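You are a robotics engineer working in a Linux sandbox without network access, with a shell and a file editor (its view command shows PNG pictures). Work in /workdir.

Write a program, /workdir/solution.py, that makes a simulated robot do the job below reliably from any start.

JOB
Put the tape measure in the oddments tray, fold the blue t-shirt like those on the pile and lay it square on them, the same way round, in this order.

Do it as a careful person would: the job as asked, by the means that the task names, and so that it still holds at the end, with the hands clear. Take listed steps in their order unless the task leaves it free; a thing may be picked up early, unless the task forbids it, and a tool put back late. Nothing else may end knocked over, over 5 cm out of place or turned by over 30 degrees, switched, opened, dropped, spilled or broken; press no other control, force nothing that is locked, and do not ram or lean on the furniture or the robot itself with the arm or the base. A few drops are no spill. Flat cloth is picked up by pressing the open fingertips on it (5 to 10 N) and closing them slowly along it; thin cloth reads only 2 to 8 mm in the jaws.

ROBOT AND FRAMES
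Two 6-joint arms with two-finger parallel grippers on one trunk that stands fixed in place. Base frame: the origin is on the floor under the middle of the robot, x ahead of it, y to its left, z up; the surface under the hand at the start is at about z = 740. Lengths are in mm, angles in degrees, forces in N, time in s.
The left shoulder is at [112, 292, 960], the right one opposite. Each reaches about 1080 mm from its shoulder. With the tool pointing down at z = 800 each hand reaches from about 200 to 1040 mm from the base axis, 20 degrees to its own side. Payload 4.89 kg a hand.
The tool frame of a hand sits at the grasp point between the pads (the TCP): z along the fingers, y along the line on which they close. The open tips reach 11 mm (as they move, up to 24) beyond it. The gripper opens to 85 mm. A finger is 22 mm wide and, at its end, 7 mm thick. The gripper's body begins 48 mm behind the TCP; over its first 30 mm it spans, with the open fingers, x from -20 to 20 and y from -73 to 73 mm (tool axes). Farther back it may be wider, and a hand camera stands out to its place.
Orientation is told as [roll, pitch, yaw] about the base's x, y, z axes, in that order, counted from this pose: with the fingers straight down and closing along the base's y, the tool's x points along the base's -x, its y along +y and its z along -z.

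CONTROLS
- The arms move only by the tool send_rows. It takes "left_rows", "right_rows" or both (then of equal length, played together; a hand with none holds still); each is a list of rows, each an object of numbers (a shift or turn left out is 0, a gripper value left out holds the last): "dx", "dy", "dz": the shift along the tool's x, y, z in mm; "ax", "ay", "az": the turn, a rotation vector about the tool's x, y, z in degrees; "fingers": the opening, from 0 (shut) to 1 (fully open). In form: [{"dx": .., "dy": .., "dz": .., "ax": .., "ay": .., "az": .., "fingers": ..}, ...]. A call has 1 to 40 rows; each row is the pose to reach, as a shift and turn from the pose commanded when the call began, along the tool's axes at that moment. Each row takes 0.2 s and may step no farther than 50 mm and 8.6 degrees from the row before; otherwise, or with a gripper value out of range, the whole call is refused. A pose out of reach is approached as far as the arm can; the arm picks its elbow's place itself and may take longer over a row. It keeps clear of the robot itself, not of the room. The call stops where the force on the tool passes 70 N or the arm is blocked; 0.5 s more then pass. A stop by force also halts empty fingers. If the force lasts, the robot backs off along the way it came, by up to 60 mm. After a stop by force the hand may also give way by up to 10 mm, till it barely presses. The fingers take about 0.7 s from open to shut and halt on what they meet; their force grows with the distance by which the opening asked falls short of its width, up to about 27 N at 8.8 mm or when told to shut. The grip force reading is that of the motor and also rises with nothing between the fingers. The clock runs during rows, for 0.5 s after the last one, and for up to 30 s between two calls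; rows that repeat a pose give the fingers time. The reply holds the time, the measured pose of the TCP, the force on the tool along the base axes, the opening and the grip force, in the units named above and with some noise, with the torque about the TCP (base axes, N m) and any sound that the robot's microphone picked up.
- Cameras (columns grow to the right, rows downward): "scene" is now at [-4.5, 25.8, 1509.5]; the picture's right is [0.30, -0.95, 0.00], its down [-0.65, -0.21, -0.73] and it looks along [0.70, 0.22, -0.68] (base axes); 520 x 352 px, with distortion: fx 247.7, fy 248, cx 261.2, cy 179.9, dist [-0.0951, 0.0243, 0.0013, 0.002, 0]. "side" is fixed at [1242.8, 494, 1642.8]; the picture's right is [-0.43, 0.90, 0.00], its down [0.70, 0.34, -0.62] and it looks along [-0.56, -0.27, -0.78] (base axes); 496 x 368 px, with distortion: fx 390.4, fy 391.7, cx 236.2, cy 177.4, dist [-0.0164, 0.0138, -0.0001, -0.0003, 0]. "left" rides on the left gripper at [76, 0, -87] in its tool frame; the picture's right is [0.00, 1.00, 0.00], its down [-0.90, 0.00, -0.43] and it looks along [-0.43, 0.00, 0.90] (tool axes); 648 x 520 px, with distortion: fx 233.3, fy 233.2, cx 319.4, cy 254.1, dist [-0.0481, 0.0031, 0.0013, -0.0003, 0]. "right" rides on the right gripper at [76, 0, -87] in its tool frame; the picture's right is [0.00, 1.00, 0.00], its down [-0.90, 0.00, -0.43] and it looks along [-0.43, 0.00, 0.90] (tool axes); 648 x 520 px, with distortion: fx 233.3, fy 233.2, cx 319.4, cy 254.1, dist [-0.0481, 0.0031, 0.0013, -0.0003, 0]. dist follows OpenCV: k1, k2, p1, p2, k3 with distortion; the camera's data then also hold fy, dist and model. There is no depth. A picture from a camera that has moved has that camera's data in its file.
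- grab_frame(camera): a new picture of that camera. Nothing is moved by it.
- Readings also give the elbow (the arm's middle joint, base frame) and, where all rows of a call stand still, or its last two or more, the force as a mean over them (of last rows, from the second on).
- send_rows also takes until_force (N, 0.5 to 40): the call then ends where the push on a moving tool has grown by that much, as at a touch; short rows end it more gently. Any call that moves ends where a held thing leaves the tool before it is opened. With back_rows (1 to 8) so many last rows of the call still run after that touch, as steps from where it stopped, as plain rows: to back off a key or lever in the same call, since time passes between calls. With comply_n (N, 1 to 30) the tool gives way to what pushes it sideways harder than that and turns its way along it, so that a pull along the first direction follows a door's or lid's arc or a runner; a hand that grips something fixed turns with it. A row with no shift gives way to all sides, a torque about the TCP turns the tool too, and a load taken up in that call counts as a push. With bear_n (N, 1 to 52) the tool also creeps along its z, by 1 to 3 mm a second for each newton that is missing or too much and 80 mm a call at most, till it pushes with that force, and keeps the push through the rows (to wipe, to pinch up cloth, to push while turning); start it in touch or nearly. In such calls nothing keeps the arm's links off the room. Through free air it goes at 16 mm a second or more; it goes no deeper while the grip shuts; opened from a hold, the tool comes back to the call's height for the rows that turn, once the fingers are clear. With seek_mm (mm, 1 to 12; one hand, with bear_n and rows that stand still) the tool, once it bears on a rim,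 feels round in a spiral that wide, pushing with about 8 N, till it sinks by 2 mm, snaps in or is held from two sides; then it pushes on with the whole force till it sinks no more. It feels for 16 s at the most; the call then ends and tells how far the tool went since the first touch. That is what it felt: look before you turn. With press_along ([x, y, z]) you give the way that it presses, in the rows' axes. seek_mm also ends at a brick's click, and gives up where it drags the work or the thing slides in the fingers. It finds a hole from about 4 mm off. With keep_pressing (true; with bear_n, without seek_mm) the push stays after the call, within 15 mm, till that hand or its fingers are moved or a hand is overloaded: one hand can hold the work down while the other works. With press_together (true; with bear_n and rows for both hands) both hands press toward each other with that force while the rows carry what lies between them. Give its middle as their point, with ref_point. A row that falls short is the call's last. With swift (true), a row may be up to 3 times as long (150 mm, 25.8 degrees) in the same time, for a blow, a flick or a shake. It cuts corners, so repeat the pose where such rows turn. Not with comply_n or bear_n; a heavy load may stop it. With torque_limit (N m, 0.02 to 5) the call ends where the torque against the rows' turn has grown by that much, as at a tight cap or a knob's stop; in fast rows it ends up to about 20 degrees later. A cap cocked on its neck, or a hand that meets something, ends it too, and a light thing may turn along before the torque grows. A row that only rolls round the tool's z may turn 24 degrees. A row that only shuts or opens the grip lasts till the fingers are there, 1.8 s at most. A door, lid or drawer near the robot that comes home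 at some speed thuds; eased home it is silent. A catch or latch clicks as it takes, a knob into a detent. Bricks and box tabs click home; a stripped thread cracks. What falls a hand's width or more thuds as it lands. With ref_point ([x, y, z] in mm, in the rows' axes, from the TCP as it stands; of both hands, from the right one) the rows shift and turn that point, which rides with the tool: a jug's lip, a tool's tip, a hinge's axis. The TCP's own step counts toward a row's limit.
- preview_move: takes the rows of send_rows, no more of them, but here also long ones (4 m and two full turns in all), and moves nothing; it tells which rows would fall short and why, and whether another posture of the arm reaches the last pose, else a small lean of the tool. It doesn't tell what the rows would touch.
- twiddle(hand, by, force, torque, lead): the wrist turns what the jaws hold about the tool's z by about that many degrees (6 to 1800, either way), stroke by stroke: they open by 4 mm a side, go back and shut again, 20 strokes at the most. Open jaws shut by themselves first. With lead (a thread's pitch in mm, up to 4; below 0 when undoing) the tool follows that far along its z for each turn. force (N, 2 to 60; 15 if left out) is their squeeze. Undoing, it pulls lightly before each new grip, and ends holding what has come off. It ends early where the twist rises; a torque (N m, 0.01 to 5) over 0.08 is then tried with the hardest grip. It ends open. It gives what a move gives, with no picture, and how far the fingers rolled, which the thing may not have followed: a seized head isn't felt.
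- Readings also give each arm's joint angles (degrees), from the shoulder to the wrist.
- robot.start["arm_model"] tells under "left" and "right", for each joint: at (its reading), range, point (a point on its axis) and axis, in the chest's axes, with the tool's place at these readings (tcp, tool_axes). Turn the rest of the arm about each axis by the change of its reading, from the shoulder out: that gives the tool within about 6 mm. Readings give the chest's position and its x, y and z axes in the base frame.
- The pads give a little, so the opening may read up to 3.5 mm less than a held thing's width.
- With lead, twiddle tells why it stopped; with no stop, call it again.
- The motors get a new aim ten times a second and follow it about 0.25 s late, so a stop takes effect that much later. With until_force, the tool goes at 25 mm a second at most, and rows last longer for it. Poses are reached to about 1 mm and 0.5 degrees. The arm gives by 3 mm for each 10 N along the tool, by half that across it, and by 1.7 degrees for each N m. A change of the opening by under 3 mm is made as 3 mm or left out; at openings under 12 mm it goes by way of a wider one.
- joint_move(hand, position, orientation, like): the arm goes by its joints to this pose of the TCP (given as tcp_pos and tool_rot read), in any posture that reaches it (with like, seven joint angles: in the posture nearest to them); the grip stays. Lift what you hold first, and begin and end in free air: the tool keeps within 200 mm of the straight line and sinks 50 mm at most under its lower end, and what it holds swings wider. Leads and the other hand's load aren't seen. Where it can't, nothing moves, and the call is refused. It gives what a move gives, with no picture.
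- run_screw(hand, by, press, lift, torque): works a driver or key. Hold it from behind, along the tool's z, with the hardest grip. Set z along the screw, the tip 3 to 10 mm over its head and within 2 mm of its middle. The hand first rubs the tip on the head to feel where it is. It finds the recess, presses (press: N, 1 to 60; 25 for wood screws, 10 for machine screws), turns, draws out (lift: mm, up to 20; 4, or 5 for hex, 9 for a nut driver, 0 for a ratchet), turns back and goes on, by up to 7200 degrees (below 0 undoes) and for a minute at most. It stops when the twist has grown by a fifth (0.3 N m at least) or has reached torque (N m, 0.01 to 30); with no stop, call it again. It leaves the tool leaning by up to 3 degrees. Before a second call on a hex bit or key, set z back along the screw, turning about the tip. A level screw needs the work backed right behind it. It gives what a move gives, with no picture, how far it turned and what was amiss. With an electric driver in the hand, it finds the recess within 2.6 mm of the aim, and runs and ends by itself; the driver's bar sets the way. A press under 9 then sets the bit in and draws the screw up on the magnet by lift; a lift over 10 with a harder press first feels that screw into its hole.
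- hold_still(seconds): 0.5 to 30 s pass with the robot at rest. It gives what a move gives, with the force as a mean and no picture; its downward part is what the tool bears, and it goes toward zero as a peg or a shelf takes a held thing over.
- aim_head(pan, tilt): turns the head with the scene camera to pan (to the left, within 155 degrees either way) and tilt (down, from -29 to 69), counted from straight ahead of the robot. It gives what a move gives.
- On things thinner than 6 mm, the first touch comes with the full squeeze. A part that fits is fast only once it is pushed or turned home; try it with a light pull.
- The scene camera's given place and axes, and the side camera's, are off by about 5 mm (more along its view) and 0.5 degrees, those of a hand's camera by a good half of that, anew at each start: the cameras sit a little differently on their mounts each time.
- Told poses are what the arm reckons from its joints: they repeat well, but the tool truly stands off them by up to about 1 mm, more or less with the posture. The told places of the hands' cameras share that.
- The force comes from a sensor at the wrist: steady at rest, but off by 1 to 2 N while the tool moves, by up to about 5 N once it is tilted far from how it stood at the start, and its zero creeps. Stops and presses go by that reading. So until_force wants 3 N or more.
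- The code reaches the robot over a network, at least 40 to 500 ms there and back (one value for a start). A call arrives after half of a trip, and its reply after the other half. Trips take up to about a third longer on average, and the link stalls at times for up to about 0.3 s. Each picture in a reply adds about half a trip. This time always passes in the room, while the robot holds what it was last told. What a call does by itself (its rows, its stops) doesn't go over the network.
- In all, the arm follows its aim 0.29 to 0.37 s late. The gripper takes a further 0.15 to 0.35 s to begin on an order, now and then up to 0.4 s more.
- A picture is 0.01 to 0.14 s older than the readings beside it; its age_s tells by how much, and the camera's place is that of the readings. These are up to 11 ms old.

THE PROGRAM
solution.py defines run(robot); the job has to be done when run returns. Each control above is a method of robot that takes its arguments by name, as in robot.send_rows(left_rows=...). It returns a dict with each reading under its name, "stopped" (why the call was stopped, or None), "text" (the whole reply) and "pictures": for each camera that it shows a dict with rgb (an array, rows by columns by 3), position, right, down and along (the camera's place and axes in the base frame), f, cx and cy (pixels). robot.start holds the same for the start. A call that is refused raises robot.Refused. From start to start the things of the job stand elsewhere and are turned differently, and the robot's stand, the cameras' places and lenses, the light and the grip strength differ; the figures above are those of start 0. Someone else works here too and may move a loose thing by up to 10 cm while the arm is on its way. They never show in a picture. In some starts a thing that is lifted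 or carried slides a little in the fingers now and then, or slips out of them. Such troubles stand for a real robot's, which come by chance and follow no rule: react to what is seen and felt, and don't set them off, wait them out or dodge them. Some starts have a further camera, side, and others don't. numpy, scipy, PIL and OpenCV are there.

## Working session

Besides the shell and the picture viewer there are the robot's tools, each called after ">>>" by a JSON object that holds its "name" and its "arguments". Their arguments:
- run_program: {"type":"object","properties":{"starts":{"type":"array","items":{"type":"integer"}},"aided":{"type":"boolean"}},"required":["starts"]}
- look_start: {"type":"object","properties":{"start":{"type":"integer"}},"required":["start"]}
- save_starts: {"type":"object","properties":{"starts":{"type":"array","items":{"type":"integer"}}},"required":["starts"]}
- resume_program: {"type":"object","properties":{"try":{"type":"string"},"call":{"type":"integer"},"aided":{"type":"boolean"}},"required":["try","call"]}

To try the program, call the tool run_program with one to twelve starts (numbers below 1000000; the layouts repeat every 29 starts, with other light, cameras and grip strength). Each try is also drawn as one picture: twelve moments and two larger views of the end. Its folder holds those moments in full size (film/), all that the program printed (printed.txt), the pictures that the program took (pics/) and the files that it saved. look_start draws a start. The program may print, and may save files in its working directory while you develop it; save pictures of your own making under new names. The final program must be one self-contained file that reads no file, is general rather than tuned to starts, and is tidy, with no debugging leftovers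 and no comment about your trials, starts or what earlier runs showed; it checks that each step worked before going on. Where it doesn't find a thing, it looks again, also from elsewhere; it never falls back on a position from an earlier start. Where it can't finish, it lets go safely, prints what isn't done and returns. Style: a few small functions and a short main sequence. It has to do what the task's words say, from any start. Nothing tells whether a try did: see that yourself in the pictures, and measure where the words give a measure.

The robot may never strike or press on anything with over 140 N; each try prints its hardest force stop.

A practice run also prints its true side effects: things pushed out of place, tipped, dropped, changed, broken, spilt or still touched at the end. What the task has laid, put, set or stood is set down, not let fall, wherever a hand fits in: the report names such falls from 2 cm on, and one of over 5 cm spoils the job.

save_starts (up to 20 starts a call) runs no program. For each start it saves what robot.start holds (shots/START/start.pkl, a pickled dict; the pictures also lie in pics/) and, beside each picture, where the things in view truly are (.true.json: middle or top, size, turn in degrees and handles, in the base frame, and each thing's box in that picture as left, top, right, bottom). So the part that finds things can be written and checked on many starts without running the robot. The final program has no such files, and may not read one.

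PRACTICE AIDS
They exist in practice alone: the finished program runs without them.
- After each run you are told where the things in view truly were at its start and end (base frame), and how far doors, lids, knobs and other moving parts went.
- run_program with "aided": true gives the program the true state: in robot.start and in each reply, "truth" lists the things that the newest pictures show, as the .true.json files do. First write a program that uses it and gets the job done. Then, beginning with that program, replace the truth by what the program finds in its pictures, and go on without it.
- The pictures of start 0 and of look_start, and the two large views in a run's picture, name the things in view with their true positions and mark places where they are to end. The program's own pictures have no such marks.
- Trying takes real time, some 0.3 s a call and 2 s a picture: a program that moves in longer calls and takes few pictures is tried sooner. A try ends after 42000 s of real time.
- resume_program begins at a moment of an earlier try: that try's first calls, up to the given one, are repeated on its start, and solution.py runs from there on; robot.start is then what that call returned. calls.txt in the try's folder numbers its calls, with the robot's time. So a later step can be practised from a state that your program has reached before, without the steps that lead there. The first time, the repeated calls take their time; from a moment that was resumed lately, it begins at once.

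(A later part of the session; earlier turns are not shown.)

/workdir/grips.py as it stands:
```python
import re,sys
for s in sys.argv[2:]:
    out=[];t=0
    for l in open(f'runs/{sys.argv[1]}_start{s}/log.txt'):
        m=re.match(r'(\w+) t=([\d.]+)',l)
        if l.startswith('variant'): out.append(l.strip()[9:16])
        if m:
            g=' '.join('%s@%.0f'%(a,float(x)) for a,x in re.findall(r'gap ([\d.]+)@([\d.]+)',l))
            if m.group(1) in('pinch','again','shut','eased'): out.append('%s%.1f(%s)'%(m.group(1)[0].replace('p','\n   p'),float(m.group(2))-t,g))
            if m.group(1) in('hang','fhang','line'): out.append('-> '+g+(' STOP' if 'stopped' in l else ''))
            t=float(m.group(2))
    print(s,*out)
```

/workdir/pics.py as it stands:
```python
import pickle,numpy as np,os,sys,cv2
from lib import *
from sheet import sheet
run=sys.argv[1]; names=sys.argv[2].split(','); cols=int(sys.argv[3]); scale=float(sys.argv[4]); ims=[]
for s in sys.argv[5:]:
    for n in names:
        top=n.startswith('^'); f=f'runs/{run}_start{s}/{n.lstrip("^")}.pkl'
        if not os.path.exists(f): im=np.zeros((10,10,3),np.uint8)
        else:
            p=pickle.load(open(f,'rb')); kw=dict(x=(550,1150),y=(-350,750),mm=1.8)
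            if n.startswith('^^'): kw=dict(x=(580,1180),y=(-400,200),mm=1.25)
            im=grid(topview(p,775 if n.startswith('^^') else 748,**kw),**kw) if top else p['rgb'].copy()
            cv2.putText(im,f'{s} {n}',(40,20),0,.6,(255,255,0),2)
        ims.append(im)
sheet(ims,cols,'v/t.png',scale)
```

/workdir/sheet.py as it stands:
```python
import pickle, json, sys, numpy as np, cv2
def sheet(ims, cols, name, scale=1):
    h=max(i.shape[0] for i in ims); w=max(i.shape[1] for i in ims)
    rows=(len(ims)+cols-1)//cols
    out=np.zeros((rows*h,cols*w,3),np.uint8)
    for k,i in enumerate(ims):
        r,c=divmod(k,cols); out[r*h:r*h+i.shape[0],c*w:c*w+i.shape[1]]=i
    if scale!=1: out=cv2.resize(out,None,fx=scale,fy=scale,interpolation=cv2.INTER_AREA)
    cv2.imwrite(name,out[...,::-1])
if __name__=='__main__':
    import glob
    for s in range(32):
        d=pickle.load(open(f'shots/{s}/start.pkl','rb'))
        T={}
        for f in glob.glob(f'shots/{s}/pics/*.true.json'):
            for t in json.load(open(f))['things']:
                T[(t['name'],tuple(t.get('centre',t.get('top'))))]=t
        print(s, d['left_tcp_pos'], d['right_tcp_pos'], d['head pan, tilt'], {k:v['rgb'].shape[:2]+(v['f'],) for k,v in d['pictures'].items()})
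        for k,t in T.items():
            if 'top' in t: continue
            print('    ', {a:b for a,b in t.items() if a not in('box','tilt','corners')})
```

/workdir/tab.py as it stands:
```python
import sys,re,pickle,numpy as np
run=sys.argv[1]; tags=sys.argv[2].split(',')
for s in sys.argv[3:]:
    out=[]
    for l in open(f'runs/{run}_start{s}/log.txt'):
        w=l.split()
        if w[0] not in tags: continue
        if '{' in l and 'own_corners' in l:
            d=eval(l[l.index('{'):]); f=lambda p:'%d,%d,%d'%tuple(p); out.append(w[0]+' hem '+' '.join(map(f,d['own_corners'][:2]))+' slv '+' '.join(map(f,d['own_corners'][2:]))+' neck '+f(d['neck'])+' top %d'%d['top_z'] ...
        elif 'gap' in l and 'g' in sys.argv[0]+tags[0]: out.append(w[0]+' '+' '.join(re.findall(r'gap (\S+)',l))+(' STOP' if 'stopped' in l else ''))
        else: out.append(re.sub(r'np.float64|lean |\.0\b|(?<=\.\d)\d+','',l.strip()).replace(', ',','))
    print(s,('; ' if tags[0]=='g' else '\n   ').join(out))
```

View /workdir/v/t.png

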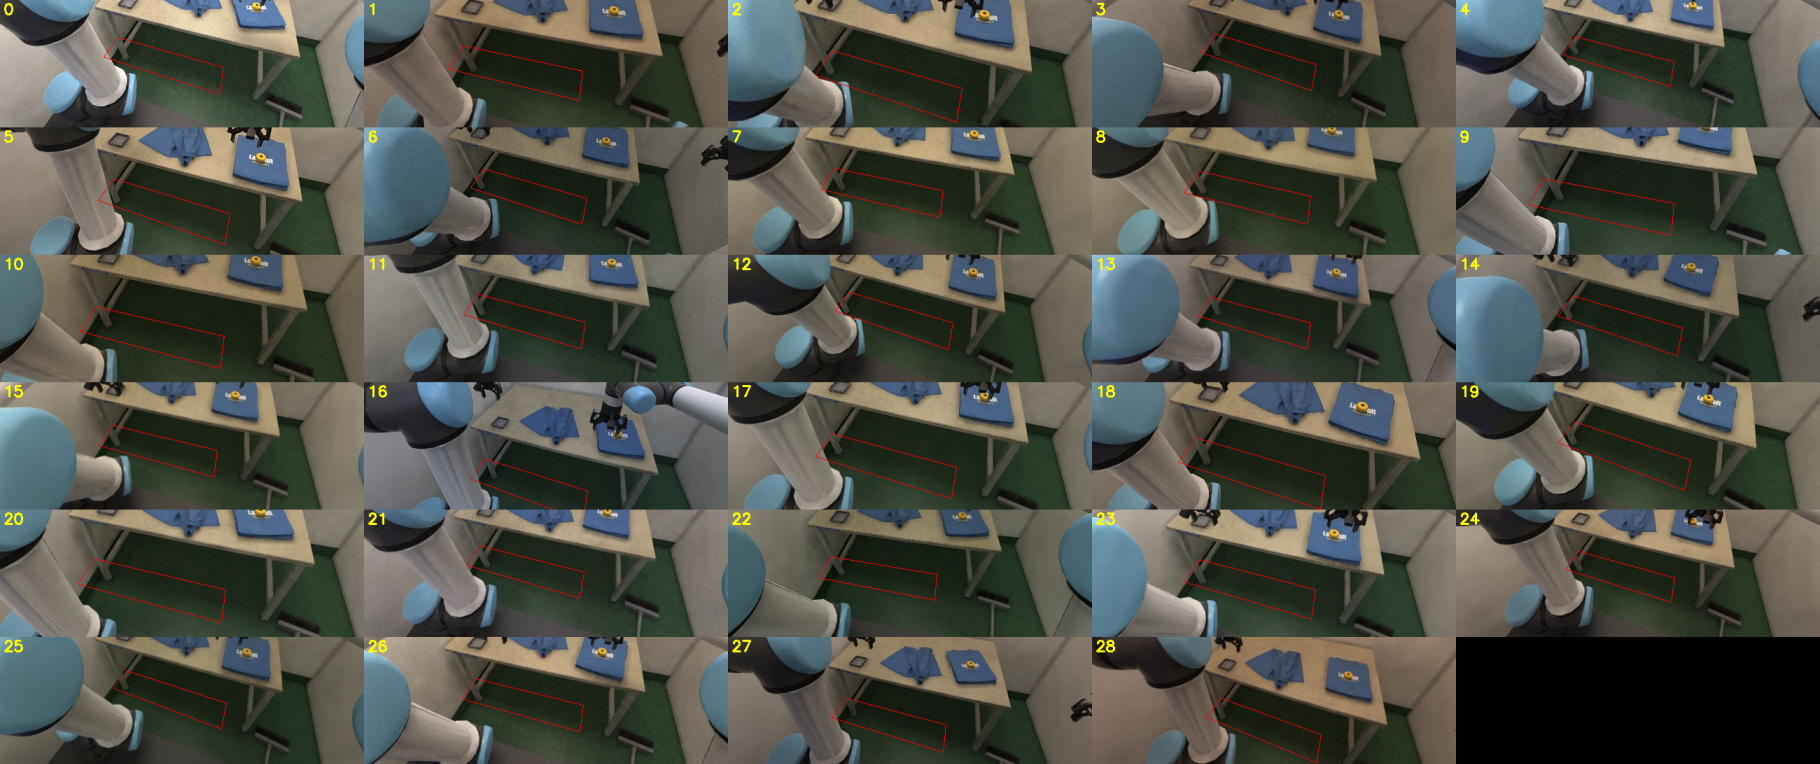

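>>> {"name": "run_program", "arguments": {"starts": [0,1,2,3,5,7,8,9,14,19,20,27], "aided": true}}

```text
start 0: the program ran to its end; ended at 59 s after 30 calls; force stops 0; side effects: shirt on the floor; picture: runs/010_start0/film.png
truly, at the start (base frame, mm): tape measure middle [867.0, -169.0, 790.0], turned -124.0 degrees; oddments tray top [700.0, 640.0, 744.0], turned -90.0 degrees; blue works t-shirt middle [940.0, 234.0, 759.0], its own corners (two of the hem, then the upper outer ends) [[830.0, 503.0, 742.0], [837.0, 32.0, 742.0], [1053.0, 230.0, 775.0], [1056.0, 219.0, 769.0]], the middle of its top edge [709.0, 161.0, 757.0], 34% lying open; oddments tray middle [700.0, 640.0, 752.0], turned -90.0 degrees; folded works t-shirt middle [907.0, -162.0, 769.0], turned -72.0 degrees; folded works t-shirt middle [911.0, -169.0, 749.0], turned -75.0 degrees
truly, at the end (base frame, mm): tape measure middle [702.0, 640.0, 755.0], turned -43.0 degrees; oddments tray top [700.0, 640.0, 744.0], turned -90.0 degrees; blue works t-shirt middle [572.0, 229.0, 19.0], its own corners (two of the hem, then the upper outer ends) [[646.0, 413.0, 2.0], [671.0, 26.0, 6.0], [580.0, -75.0, 10.0], [599.0, 544.0, 12.0]], the middle of its top edge [491.0, 241.0, 2.0], 31% lying open; folded works t-shirt middle [907.0, -162.0, 769.0], turned -72.0 degrees; folded works t-shirt middle [911.0, -169.0, 749.0], turned -75.0 degrees

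start 1: the program ran to its end; ended at 69 s after 31 calls; force stops 0; side effects: shirt on the floor; picture: runs/010_start1/film.png
truly, at the start (base frame, mm): tape measure middle [812.0, -167.0, 790.0], turned -136.0 degrees; oddments tray top [700.0, 640.0, 744.0], turned -90.0 degrees; blue works t-shirt middle [902.0, 288.0, 759.0], its own corners (two of the hem, then the upper outer ends) [[778.0, 552.0, 742.0], [809.0, 82.0, 742.0], [1015.0, 291.0, 775.0], [1019.0, 280.0, 769.0]], the middle of its top edge [675.0, 203.0, 757.0], 34% lying open; oddments tray middle [700.0, 640.0, 752.0], turned -90.0 degrees
truly, at the end (base frame, mm): tape measure middle [699.0, 646.0, 755.0], turned -54.0 degrees; oddments tray top [700.0, 640.0, 744.0], turned -90.0 degrees; blue works t-shirt middle [556.0, 226.0, 22.0], its own corners (two of the hem, then the upper outer ends) [[645.0, 459.0, 2.0], [613.0, 59.0, 2.0], [549.0, -101.0, 10.0], [536.0, 536.0, 6.0]], the middle of its top edge [463.0, 214.0, 2.0], 28% lying open; folded works t-shirt middle [852.0, -169.0, 769.0], turned -85.0 degrees; folded works t-shirt middle [857.0, -172.0, 749.0], turned -88.0 degrees

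start 2: the program ran to its end; ended at 131 s after 66 calls; force stops 0; side effects: none; picture: runs/010_start2/film.png
truly, at the start (base frame, mm): tape measure middle [834.0, -80.0, 790.0], turned -137.0 degrees; oddments tray top [700.0, 740.0, 744.0], turned -90.0 degrees; blue works t-shirt middle [928.0, 385.0, 759.0], its own corners (two of the hem, then the upper outer ends) [[796.0, 645.0, 742.0], [841.0, 176.0, 742.0], [1041.0, 392.0, 775.0], [1045.0, 381.0, 769.0]], the middle of its top edge [704.0, 294.0, 757.0], 34% lying open; folded works t-shirt middle [874.0, -82.0, 769.0], turned -86.0 degrees; folded works t-shirt middle [879.0, -86.0, 749.0], turned -89.0 degrees; oddments tray middle [700.0, 740.0, 752.0], turned -90.0 degrees
truly, at the end (base frame, mm): tape measure middle [700.0, 741.0, 755.0], turned -59.0 degrees; oddments tray top [700.0, 740.0, 744.0], turned -90.0 degrees; blue works t-shirt middle [863.0, -74.0, 793.0], its own corners (two of the hem, then the upper outer ends) [[1020.0, 5.0, 781.0], [1012.0, -73.0, 781.0], [906.0, -74.0, 780.0], [915.0, -87.0, 798.0]], the middle of its top edge [1037.0, -71.0, 783.0], 27% lying open; folded works t-shirt middle [874.0, -82.0, 769.0], turned -86.0 degrees; folded works t-shirt middle [879.0, -86.0, 749.0], turned -89.0 degrees

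start 3: the program ran to its end; ended at 64 s after 30 calls; force stops 0; side effects: shirt on the floor; picture: runs/010_start3/film.png
truly, at the start (base frame, mm): tape measure middle [789.0, -109.0, 790.0], turned -142.0 degrees; oddments tray top [700.0, 690.0, 744.0], turned -90.0 degrees; blue works t-shirt middle [931.0, 312.0, 759.0], its own corners (two of the hem, then the upper outer ends) [[768.0, 554.0, 742.0], [870.0, 94.0, 742.0], [1042.0, 332.0, 775.0], [1047.0, 321.0, 769.0]], the middle of its top edge [720.0, 194.0, 757.0], 34% lying open; folded works t-shirt middle [829.0, -115.0, 769.0], turned -91.0 degrees; folded works t-shirt middle [834.0, -125.0, 749.0], turned -94.0 degrees
truly, at the end (base frame, mm): tape measure middle [698.0, 694.0, 755.0], turned -61.0 degrees; oddments tray top [700.0, 690.0, 744.0], turned -90.0 degrees; blue works t-shirt middle [546.0, 294.0, 22.0], its own corners (two of the hem, then the upper outer ends) [[527.0, 489.0, 1.0], [534.0, 109.0, 5.0], [513.0, -2.0, 16.0], [590.0, 600.0, 7.0]], the middle of its top edge [427.0, 300.0, 2.0], 29% lying open; folded works t-shirt middle [829.0, -115.0, 769.0], turned -91.0 degrees; folded works t-shirt middle [834.0, -125.0, 749.0], turned -94.0 degrees

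start 5: the program ran to its end; ended at 90 s after 41 calls; force stops 0; side effects: shirt on the floor; picture: runs/010_start5/film.png
truly, at the start (base frame, mm): tape measure middle [778.0, -149.0, 790.0], turned -141.0 degrees; oddments tray top [700.0, 690.0, 744.0], turned -90.0 degrees; blue works t-shirt middle [860.0, 311.0, 759.0], its own corners (two of the hem, then the upper outer ends) [[744.0, 579.0, 742.0], [761.0, 108.0, 742.0], [973.0, 310.0, 775.0], [976.0, 299.0, 769.0]], the middle of its top edge [631.0, 234.0, 757.0], 34% lying open; oddments tray middle [700.0, 690.0, 752.0], turned -90.0 degrees; folded works t-shirt middle [818.0, -153.0, 769.0], turned -90.0 degrees; folded works t-shirt middle [824.0, -162.0, 749.0], turned -92.0 degrees
truly, at the end (base frame, mm): tape measure middle [702.0, 691.0, 755.0], turned -57.0 degrees; oddments tray top [700.0, 690.0, 744.0], turned -90.0 degrees; blue works t-shirt middle [535.0, 260.0, 23.0], its own corners (two of the hem, then the upper outer ends) [[476.0, 464.0, 2.0], [502.0, 47.0, 2.0], [497.0, -44.0, 10.0], [572.0, 557.0, 8.0]], the middle of its top edge [506.0, 267.0, 26.0], 24% lying open; folded works t-shirt middle [818.0, -153.0, 769.0], turned -90.0 degrees; folded works t-shirt middle [824.0, -162.0, 749.0], turned -92.0 degrees

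start 7: the program ran to its end; ended at 67 s after 31 calls; force stops 0; side effects: shirt on the floor; picture: runs/010_start7/film.png
truly, at the start (base frame, mm): tape measure middle [807.0, -190.0, 790.0], turned -139.0 degrees; oddments tray top [700.0, 640.0, 744.0], turned -90.0 degrees; blue works t-shirt middle [890.0, 258.0, 759.0], its own corners (two of the hem, then the upper outer ends) [[854.0, 547.0, 742.0], [738.0, 91.0, 742.0], [999.0, 225.0, 775.0], [999.0, 214.0, 769.0]], the middle of its top edge [648.0, 248.0, 757.0], 35% lying open; oddments tray middle [700.0, 640.0, 752.0], turned -90.0 degrees; folded works t-shirt middle [847.0, -194.0, 769.0], turned -88.0 degrees
truly, at the end (base frame, mm): tape measure middle [699.0, 646.0, 755.0], turned -56.0 degrees; oddments tray top [700.0, 640.0, 744.0], turned -90.0 degrees; blue works t-shirt middle [592.0, 210.0, 17.0], its own corners (two of the hem, then the upper outer ends) [[672.0, 420.0, 11.0], [696.0, -7.0, 2.0], [588.0, -87.0, 13.0], [615.0, 529.0, 14.0]], the middle of its top edge [446.0, 219.0, 2.0], 35% lying open; folded works t-shirt middle [847.0, -194.0, 769.0], turned -88.0 degrees; folded works t-shirt middle [852.0, -200.0, 749.0], turned -90.0 degrees

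start 8: the program ran to its end; ended at 76 s after 31 calls; force stops 0; side effects: shirt on the floor; picture: runs/010_start8/film.png
truly, at the start (base frame, mm): tape measure middle [876.0, -114.0, 790.0], turned -143.0 degrees; oddments tray top [700.0, 690.0, 744.0], turned -90.0 degrees; blue works t-shirt middle [902.0, 278.0, 759.0], its own corners (two of the hem, then the upper outer ends) [[822.0, 559.0, 742.0], [777.0, 90.0, 742.0], [1014.0, 263.0, 775.0], [1016.0, 252.0, 769.0]], the middle of its top edge [664.0, 231.0, 757.0], 34% lying open; oddments tray middle [700.0, 690.0, 752.0], turned -90.0 degrees
truly, at the end (base frame, mm): tape measure middle [700.0, 699.0, 755.0], turned -64.0 degrees; oddments tray top [700.0, 690.0, 744.0], turned -90.0 degrees; blue works t-shirt middle [634.0, 278.0, 23.0], its own corners (two of the hem, then the upper outer ends) [[743.0, 437.0, 2.0], [620.0, 43.0, 1.0], [564.0, -11.0, 9.0], [728.0, 584.0, 10.0]], the middle of its top edge [524.0, 331.0, 2.0], 27% lying open; folded works t-shirt middle [915.0, -120.0, 769.0], turned -92.0 degrees; folded works t-shirt middle [921.0, -131.0, 749.0], turned -94.0 degrees

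start 9: the program ran to its end; ended at 133 s after 79 calls; force stops 0; side effects: none; picture: runs/010_start9/film.png
truly, at the start (base frame, mm): tape measure middle [898.0, -166.0, 790.0], turned -147.0 degrees; oddments tray top [750.0, 640.0, 744.0], turned -90.0 degrees; blue works t-shirt middle [946.0, 218.0, 759.0], its own corners (two of the hem, then the upper outer ends) [[847.0, 492.0, 742.0], [835.0, 21.0, 742.0], [1059.0, 210.0, 775.0], [1062.0, 199.0, 769.0]], the middle of its top edge [713.0, 154.0, 757.0], 34% lying open; oddments tray middle [750.0, 640.0, 752.0], turned -90.0 degrees
truly, at the end (base frame, mm): tape measure middle [751.0, 640.0, 755.0], turned -69.0 degrees; oddments tray top [750.0, 640.0, 744.0], turned -90.0 degrees; blue works t-shirt middle [920.0, -161.0, 794.0], its own corners (two of the hem, then the upper outer ends) [[1093.0, -104.0, 781.0], [1035.0, -147.0, 781.0], [957.0, -172.0, 780.0], [972.0, -200.0, 790.0]], the middle of its top edge [1096.0, -188.0, 781.0], 26% lying open; folded works t-shirt middle [937.0, -175.0, 769.0], turned -96.0 degrees; folded works t-shirt middle [941.0, -188.0, 749.0], turned -98.0 degrees

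start 14: the program ran to its end; ended at 131 s after 67 calls; force stops 0; side effects: none; picture: runs/010_start14/film.png
truly, at the start (base frame, mm): tape measure middle [832.0, -35.0, 790.0], turned -148.0 degrees; oddments tray top [700.0, 740.0, 744.0], turned -90.0 degrees; blue works t-shirt middle [925.0, 337.0, 759.0], its own corners (two of the hem, then the upper outer ends) [[852.0, 619.0, 742.0], [795.0, 152.0, 742.0], [1036.0, 318.0, 775.0], [1038.0, 307.0, 769.0]], the middle of its top edge [686.0, 296.0, 757.0], 34% lying open
truly, at the end (base frame, mm): tape measure middle [697.0, 744.0, 755.0], turned -74.0 degrees; oddments tray top [700.0, 740.0, 744.0], turned -90.0 degrees; blue works t-shirt middle [823.0, -38.0, 796.0], its own corners (two of the hem, then the upper outer ends) [[657.0, -146.0, 747.0], [755.0, 107.0, 777.0], [921.0, -44.0, 780.0], [927.0, -92.0, 799.0]], the middle of its top edge [1053.0, -53.0, 785.0], 31% lying open; folded works t-shirt middle [870.0, -45.0, 769.0], turned -96.0 degrees; folded works t-shirt middle [874.0, -58.0, 749.0], turned -99.0 degrees

start 19: the program ran to its end; ended at 160 s after 68 calls; force stops 0; side effects: none; picture: runs/010_start19/film.png
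truly, at the start (base frame, mm): tape measure middle [791.0, -56.0, 790.0], turned -145.0 degrees; oddments tray top [700.0, 740.0, 744.0], turned -90.0 degrees; blue works t-shirt middle [957.0, 347.0, 759.0], its own corners (two of the hem, then the upper outer ends) [[814.0, 601.0, 742.0], [880.0, 134.0, 742.0], [1070.0, 358.0, 775.0], [1074.0, 347.0, 769.0]], the middle of its top edge [738.0, 246.0, 757.0], 34% lying open; folded works t-shirt middle [830.0, -63.0, 769.0], turned -93.0 degrees; folded works t-shirt middle [835.0, -76.0, 749.0], turned -96.0 degrees; oddments tray middle [700.0, 740.0, 752.0], turned -90.0 degrees
truly, at the end (base frame, mm): tape measure middle [697.0, 743.0, 755.0], turned -66.0 degrees; oddments tray top [700.0, 740.0, 744.0], turned -90.0 degrees; blue works t-shirt middle [820.0, -56.0, 791.0], its own corners (two of the hem, then the upper outer ends) [[984.0, 15.0, 781.0], [986.0, -73.0, 781.0], [885.0, -35.0, 780.0], [846.0, -82.0, 790.0]], the middle of its top edge [982.0, -55.0, 788.0], 28% lying open; folded works t-shirt middle [830.0, -63.0, 769.0], turned -93.0 degrees; folded works t-shirt middle [835.0, -76.0, 749.0], turned -96.0 degrees

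start 20: the program ran to its end; ended at 135 s after 66 calls; force stops 0; side effects: none; picture: runs/010_start20/film.png
truly, at the start (base frame, mm): tape measure middle [882.0, -158.0, 790.0], turned -129.0 degrees; oddments tray top [750.0, 640.0, 744.0], turned -90.0 degrees; blue works t-shirt middle [896.0, 221.0, 759.0], its own corners (two of the hem, then the upper outer ends) [[808.0, 499.0, 742.0], [776.0, 29.0, 742.0], [1008.0, 209.0, 775.0], [1010.0, 198.0, 769.0]], the middle of its top edge [660.0, 167.0, 757.0], 34% lying open; oddments tray middle [750.0, 640.0, 752.0], turned -90.0 degrees
truly, at the end (base frame, mm): tape measure middle [753.0, 639.0, 755.0], turned -48.0 degrees; oddments tray top [750.0, 640.0, 744.0], turned -90.0 degrees; blue works t-shirt middle [892.0, -166.0, 795.0], its own corners (two of the hem, then the upper outer ends) [[1008.0, -81.0, 781.0], [960.0, -109.0, 781.0], [957.0, -128.0, 780.0], [961.0, -190.0, 794.0]], the middle of its top edge [1078.0, -114.0, 781.0], 29% lying open; folded works t-shirt middle [922.0, -154.0, 769.0], turned -77.0 degrees; folded works t-shirt middle [927.0, -156.0, 749.0], turned -80.0 degrees

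start 27: the program ran to its end; ended at 80 s after 43 calls; force stops 0; side effects: shirt on the floor; picture: runs/010_start27/film.png
truly, at the start (base frame, mm): tape measure middle [912.0, -169.0, 790.0], turned -123.0 degrees; oddments tray top [750.0, 640.0, 744.0], turned -90.0 degrees; blue works t-shirt middle [898.0, 213.0, 759.0], its own corners (two of the hem, then the upper outer ends) [[790.0, 484.0, 742.0], [792.0, 13.0, 742.0], [1011.0, 209.0, 775.0], [1014.0, 198.0, 769.0]], the middle of its top edge [666.0, 143.0, 757.0], 34% lying open; oddments tray middle [750.0, 640.0, 752.0], turned -90.0 degrees
truly, at the end (base frame, mm): tape measure middle [756.0, 646.0, 755.0], turned -42.0 degrees; oddments tray top [750.0, 640.0, 744.0], turned -90.0 degrees; blue works t-shirt middle [599.0, 226.0, 24.0], its own corners (two of the hem, then the upper outer ends) [[649.0, 432.0, 2.0], [655.0, 2.0, 5.0], [518.0, 83.0, 9.0], [619.0, 546.0, 11.0]], the middle of its top edge [485.0, 226.0, 2.0], 25% lying open; folded works t-shirt middle [951.0, -161.0, 769.0], turned -71.0 degrees; folded works t-shirt middle [955.0, -169.0, 749.0], turned -74.0 degrees
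```

```bash
cd /workdir; S="0 1 2 3 5 7 8 9 14 19 20 27"; python3 tab.py 010 variant,b,c,fold,d,e,near,G,trouble $S | cut -c1-140; python3 grips.py 010 2 9 14 19 20 5 27; python3 pics.py 010 ^c_left,^^e_right,^^m_right 3 0.8 2 9 14 19 20
```

```text
0 variant (146,0.6,10,0.9,7,10,8)
   b hem 909,466,1322 910,-2,1317 slv 907,-19,798 904,471,816 neck 880,230,742 top 1357
   c hem 646,413,2 671,26,6 slv 580,-75,10 599,544,12 neck 491,241,2 top 62
   trouble the t-shirt is not where it was laid
1 variant (154,0.4,0,0.8,7,0,8)
   b hem 904,451,1323 900,-16,1317 slv 913,-30,794 918,472,813 neck 867,222,742 top 1358
   c hem 645,459,2 613,59,2 slv 549,-101,10 536,536,6 neck 463,214,2 top 75
   trouble the t-shirt is not where it was laid
2 variant (146,0.6,10,0.9,7,10,8)
   b hem 912,527,1322 908,65,1319 slv 920,62,787 914,531,838 neck 868,312,742 top 1360
   c hem 579,540,466 578,87,467 slv 885,62,752 839,548,749 neck 825,305,742 top 801
   fold 54 print y 8.9 0 left rim 244.9 far 116
   d hem 1060,233,867 1045,-243,867 slv 1067,-286,956 1074,204,969 neck 1072,-19,845 top 1187
   e hem 927,228,742 925,-230,764 slv 802,-271,741 833,205,745 neck 951,-18,781 top 799
   near 610 far 320 shoulder 313 rim 233.7 print [144.    3.7] 0
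   G [305.    0.7 742. ]
3 variant (138,0.6,0,0.9,7,20,8)
   b hem 902,519,1327 910,49,1320 slv 920,38,803 921,523,823 neck 893,284,745 top 1362
   c hem 527,489,1 534,109,5 slv 513,-2,16 590,600,7 neck 427,300,2 top 76
   trouble the t-shirt is not where it was laid
5 variant (162,0.6,0,0.8,7,10,12)
   b hem 905,474,1324 895,0,1324 slv 915,17,761 918,488,820 neck 847,290,742 top 1359
   c hem 476,464,2 502,47,2 slv 497,-44,10 572,557,8 neck 506,267,26 top 71
   trouble the t-shirt is not where it was laid
7 variant (142,0.4,0,0.9,7,10,4)
   b hem 898,423,1321 906,-38,1329 slv 906,-47,804 913,432,844 neck 897,209,742 top 1365
   c hem 672,420,11 696,-7,2 slv 588,-87,13 615,529,14 neck 446,219,2 top 65
   trouble the t-shirt is not where it was laid
8 variant (150,0.4,10,0.8,7,20,4)
   b hem 899,510,1323 906,42,1323 slv 925,38,781 914,522,819 neck 859,302,744 top 1360
   c hem 743,437,2 620,43,1 slv 564,-11,9 728,584,10 neck 524,331,2 top 76
   trouble the t-shirt is not where it was laid
9 variant (150,0.6,10,0.9,7,0,12)
   b hem 945,464,1315 959,-3,1319 slv 970,-19,801 957,463,822 neck 932,228,742 top 1355
   c hem 629,463,479 620,4,483 slv 924,-7,741 902,463,741 neck 911,234,742 top 780
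   fold 66 print y 1.8 0 left rim 240.8 far 124
   d hem 1070,131,869 1031,-327,872 slv 1061,-368,967 1088,110,967 neck 1079,-118,852 top 1188
   e hem 969,123,742 960,-320,774 slv 888,-348,741 884,104,745 neck 997,-116,781 top 802
   near 656 far 322 shoulder 315 rim 235.4 print [146.    4.4] 0
   G [307.    1.4 742. ]
14 variant (154,0.6,10,0.8,7,0,4)
   b hem 879,602,1298 885,138,1299 slv 876,131,781 891,613,780 neck 813,367,742 top 1335
   c hem 568,605,481 571,152,483 slv 861,108,741 851,613,741 neck 782,367,742 top 781
   fold 63 print y -1.5 0 left rim 242.4 far 91
   d hem 1022,263,876 1033,-198,876 slv 1065,-228,954 1078,254,945 neck 1066,24,837 top 1189
   e hem 859,253,742 911,-209,773 slv 853,-218,744 837,239,742 neck 956,26,781 top 797
   near 608 far 324 shoulder 325 rim 227.4 print [156.    7.4] 0
   G [316.    4.4 742. ]
19 variant (142,0.6,10,0.9,7,20,12)
   b hem 894,569,1314 894,102,1314 slv 909,94,774 897,588,793 neck 831,349,742 top 1349
   c hem 572,570,467 572,103,483 slv 880,95,741 851,601,741 neck 791,341,742 top 774
   fold 70.0 print y 9.2 1.1 left rim 247.4 far 95.9
   d hem 1000,202,847 1007,-216,863 slv 1067,-259,970 1074,247,977 neck 1074,0,860 top 1191
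   e hem 925,220,742 926,-231,748 slv 830,-255,741 813,251,741 neck 938,8,785 top 797
   near 612 far 342 shoulder 294.5 rim 250.9 print [130.5   7.1] 2.4
   G [304.6   9.  742. ]
20 variant (158,0.4,10,0.9,7,10,8)
   b hem 945,466,1313 956,0,1316 slv 949,-4,797 957,473,818 neck 924,252,742 top 1356
   c hem 630,471,465 633,0,480 slv 929,-2,762 900,472,741 neck 889,245,742 top 804
   fold 50 print y 5.0 0 left rim 242.0 far 114
   d hem 1067,151,859 1058,-312,873 slv 1096,-338,943 1103,150,948 neck 1098,-70,832 top 1186
   e hem 944,128,742 960,-313,752 slv 900,-333,742 885,148,741 neck 1019,-70,781 top 793
   near 672 far 320 shoulder 311.7 rim 232.6 print [148.9   0.4] 3.1
   G [305.    3.5 742. ]
27 variant (134,0.4,10,0.8,7,10,8)
   b hem 956,459,1327 960,-10,1322 slv 1019,-4,813 958,471,813 neck 934,208,742 top 1362
   c hem 649,432,2 655,2,5 slv 518,83,9 619,546,11 neck 485,226,2 top 88
   trouble the t-shirt is not where it was laid
2 146, 0. 
   p4.2(4.8@30 4.0@23) -> 4.4@30 4.0@24 
   p6.4(4.4@9 5.2@7) a6.9(3.6@30 4.8@6) -> 3.6@30 4.4@5 
   p4.4(4.0@29 8.4@18) -> 4.0@30 8.0@16
9 150, 0. 
   p3.4(4.4@21 4.4@18) -> 3.9@21 4.4@18 
   p3.5(4.4@21 3.9@21) -> 3.9@21 3.7@21 
   p4.3(3.7@21 7.6@12) a2.1(3.7@21 7.6@13) -> 3.7@20 7.1@12
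14 154, 0. 
   p6.4(5.1@4 2.6@20) a6.4(5.1@4 2.6@21) -> 4.8@4 2.6@21 
   p3.6(3.5@21 3.8@21) -> 3.5@21 3.5@21 
   p6.5(2.9@6 3.5@20) a1.8(2.6@21 3.5@21) -> 2.6@21 3.2@21
19 142, 0. 
   p6.6(5.7@6 2.7@24) a6.7(5.3@6 2.7@25) -> 5.3@5 2.7@25 
   p6.6(3.4@25 5.7@4) a2.7(3.4@25 3.4@23) -> 3.4@24 3.4@24 
   p6.7(5.3@5 6.5@10) a2.8(3.0@25 5.3@25) -> 3.0@24 4.9@25
20 158, 0. 
   p3.4(4.5@21 3.2@20) -> 3.8@21 3.2@20 
   p3.8(4.5@21 3.8@21) -> 3.8@21 3.5@21 
   p6.6(6.7@7 6.7@6) a2.5(3.8@16 4.8@18) -> 3.8@16 4.8@17
5 162, 0. 
   p6.5(4.4@14 5.2@7) a6.4(3.6@42 5.2@7) -> 3.2@41 5.2@5
27 134, 0. 
   p3.7(4.8@23 4.4@23) -> 4.8@23 4.4@22
```

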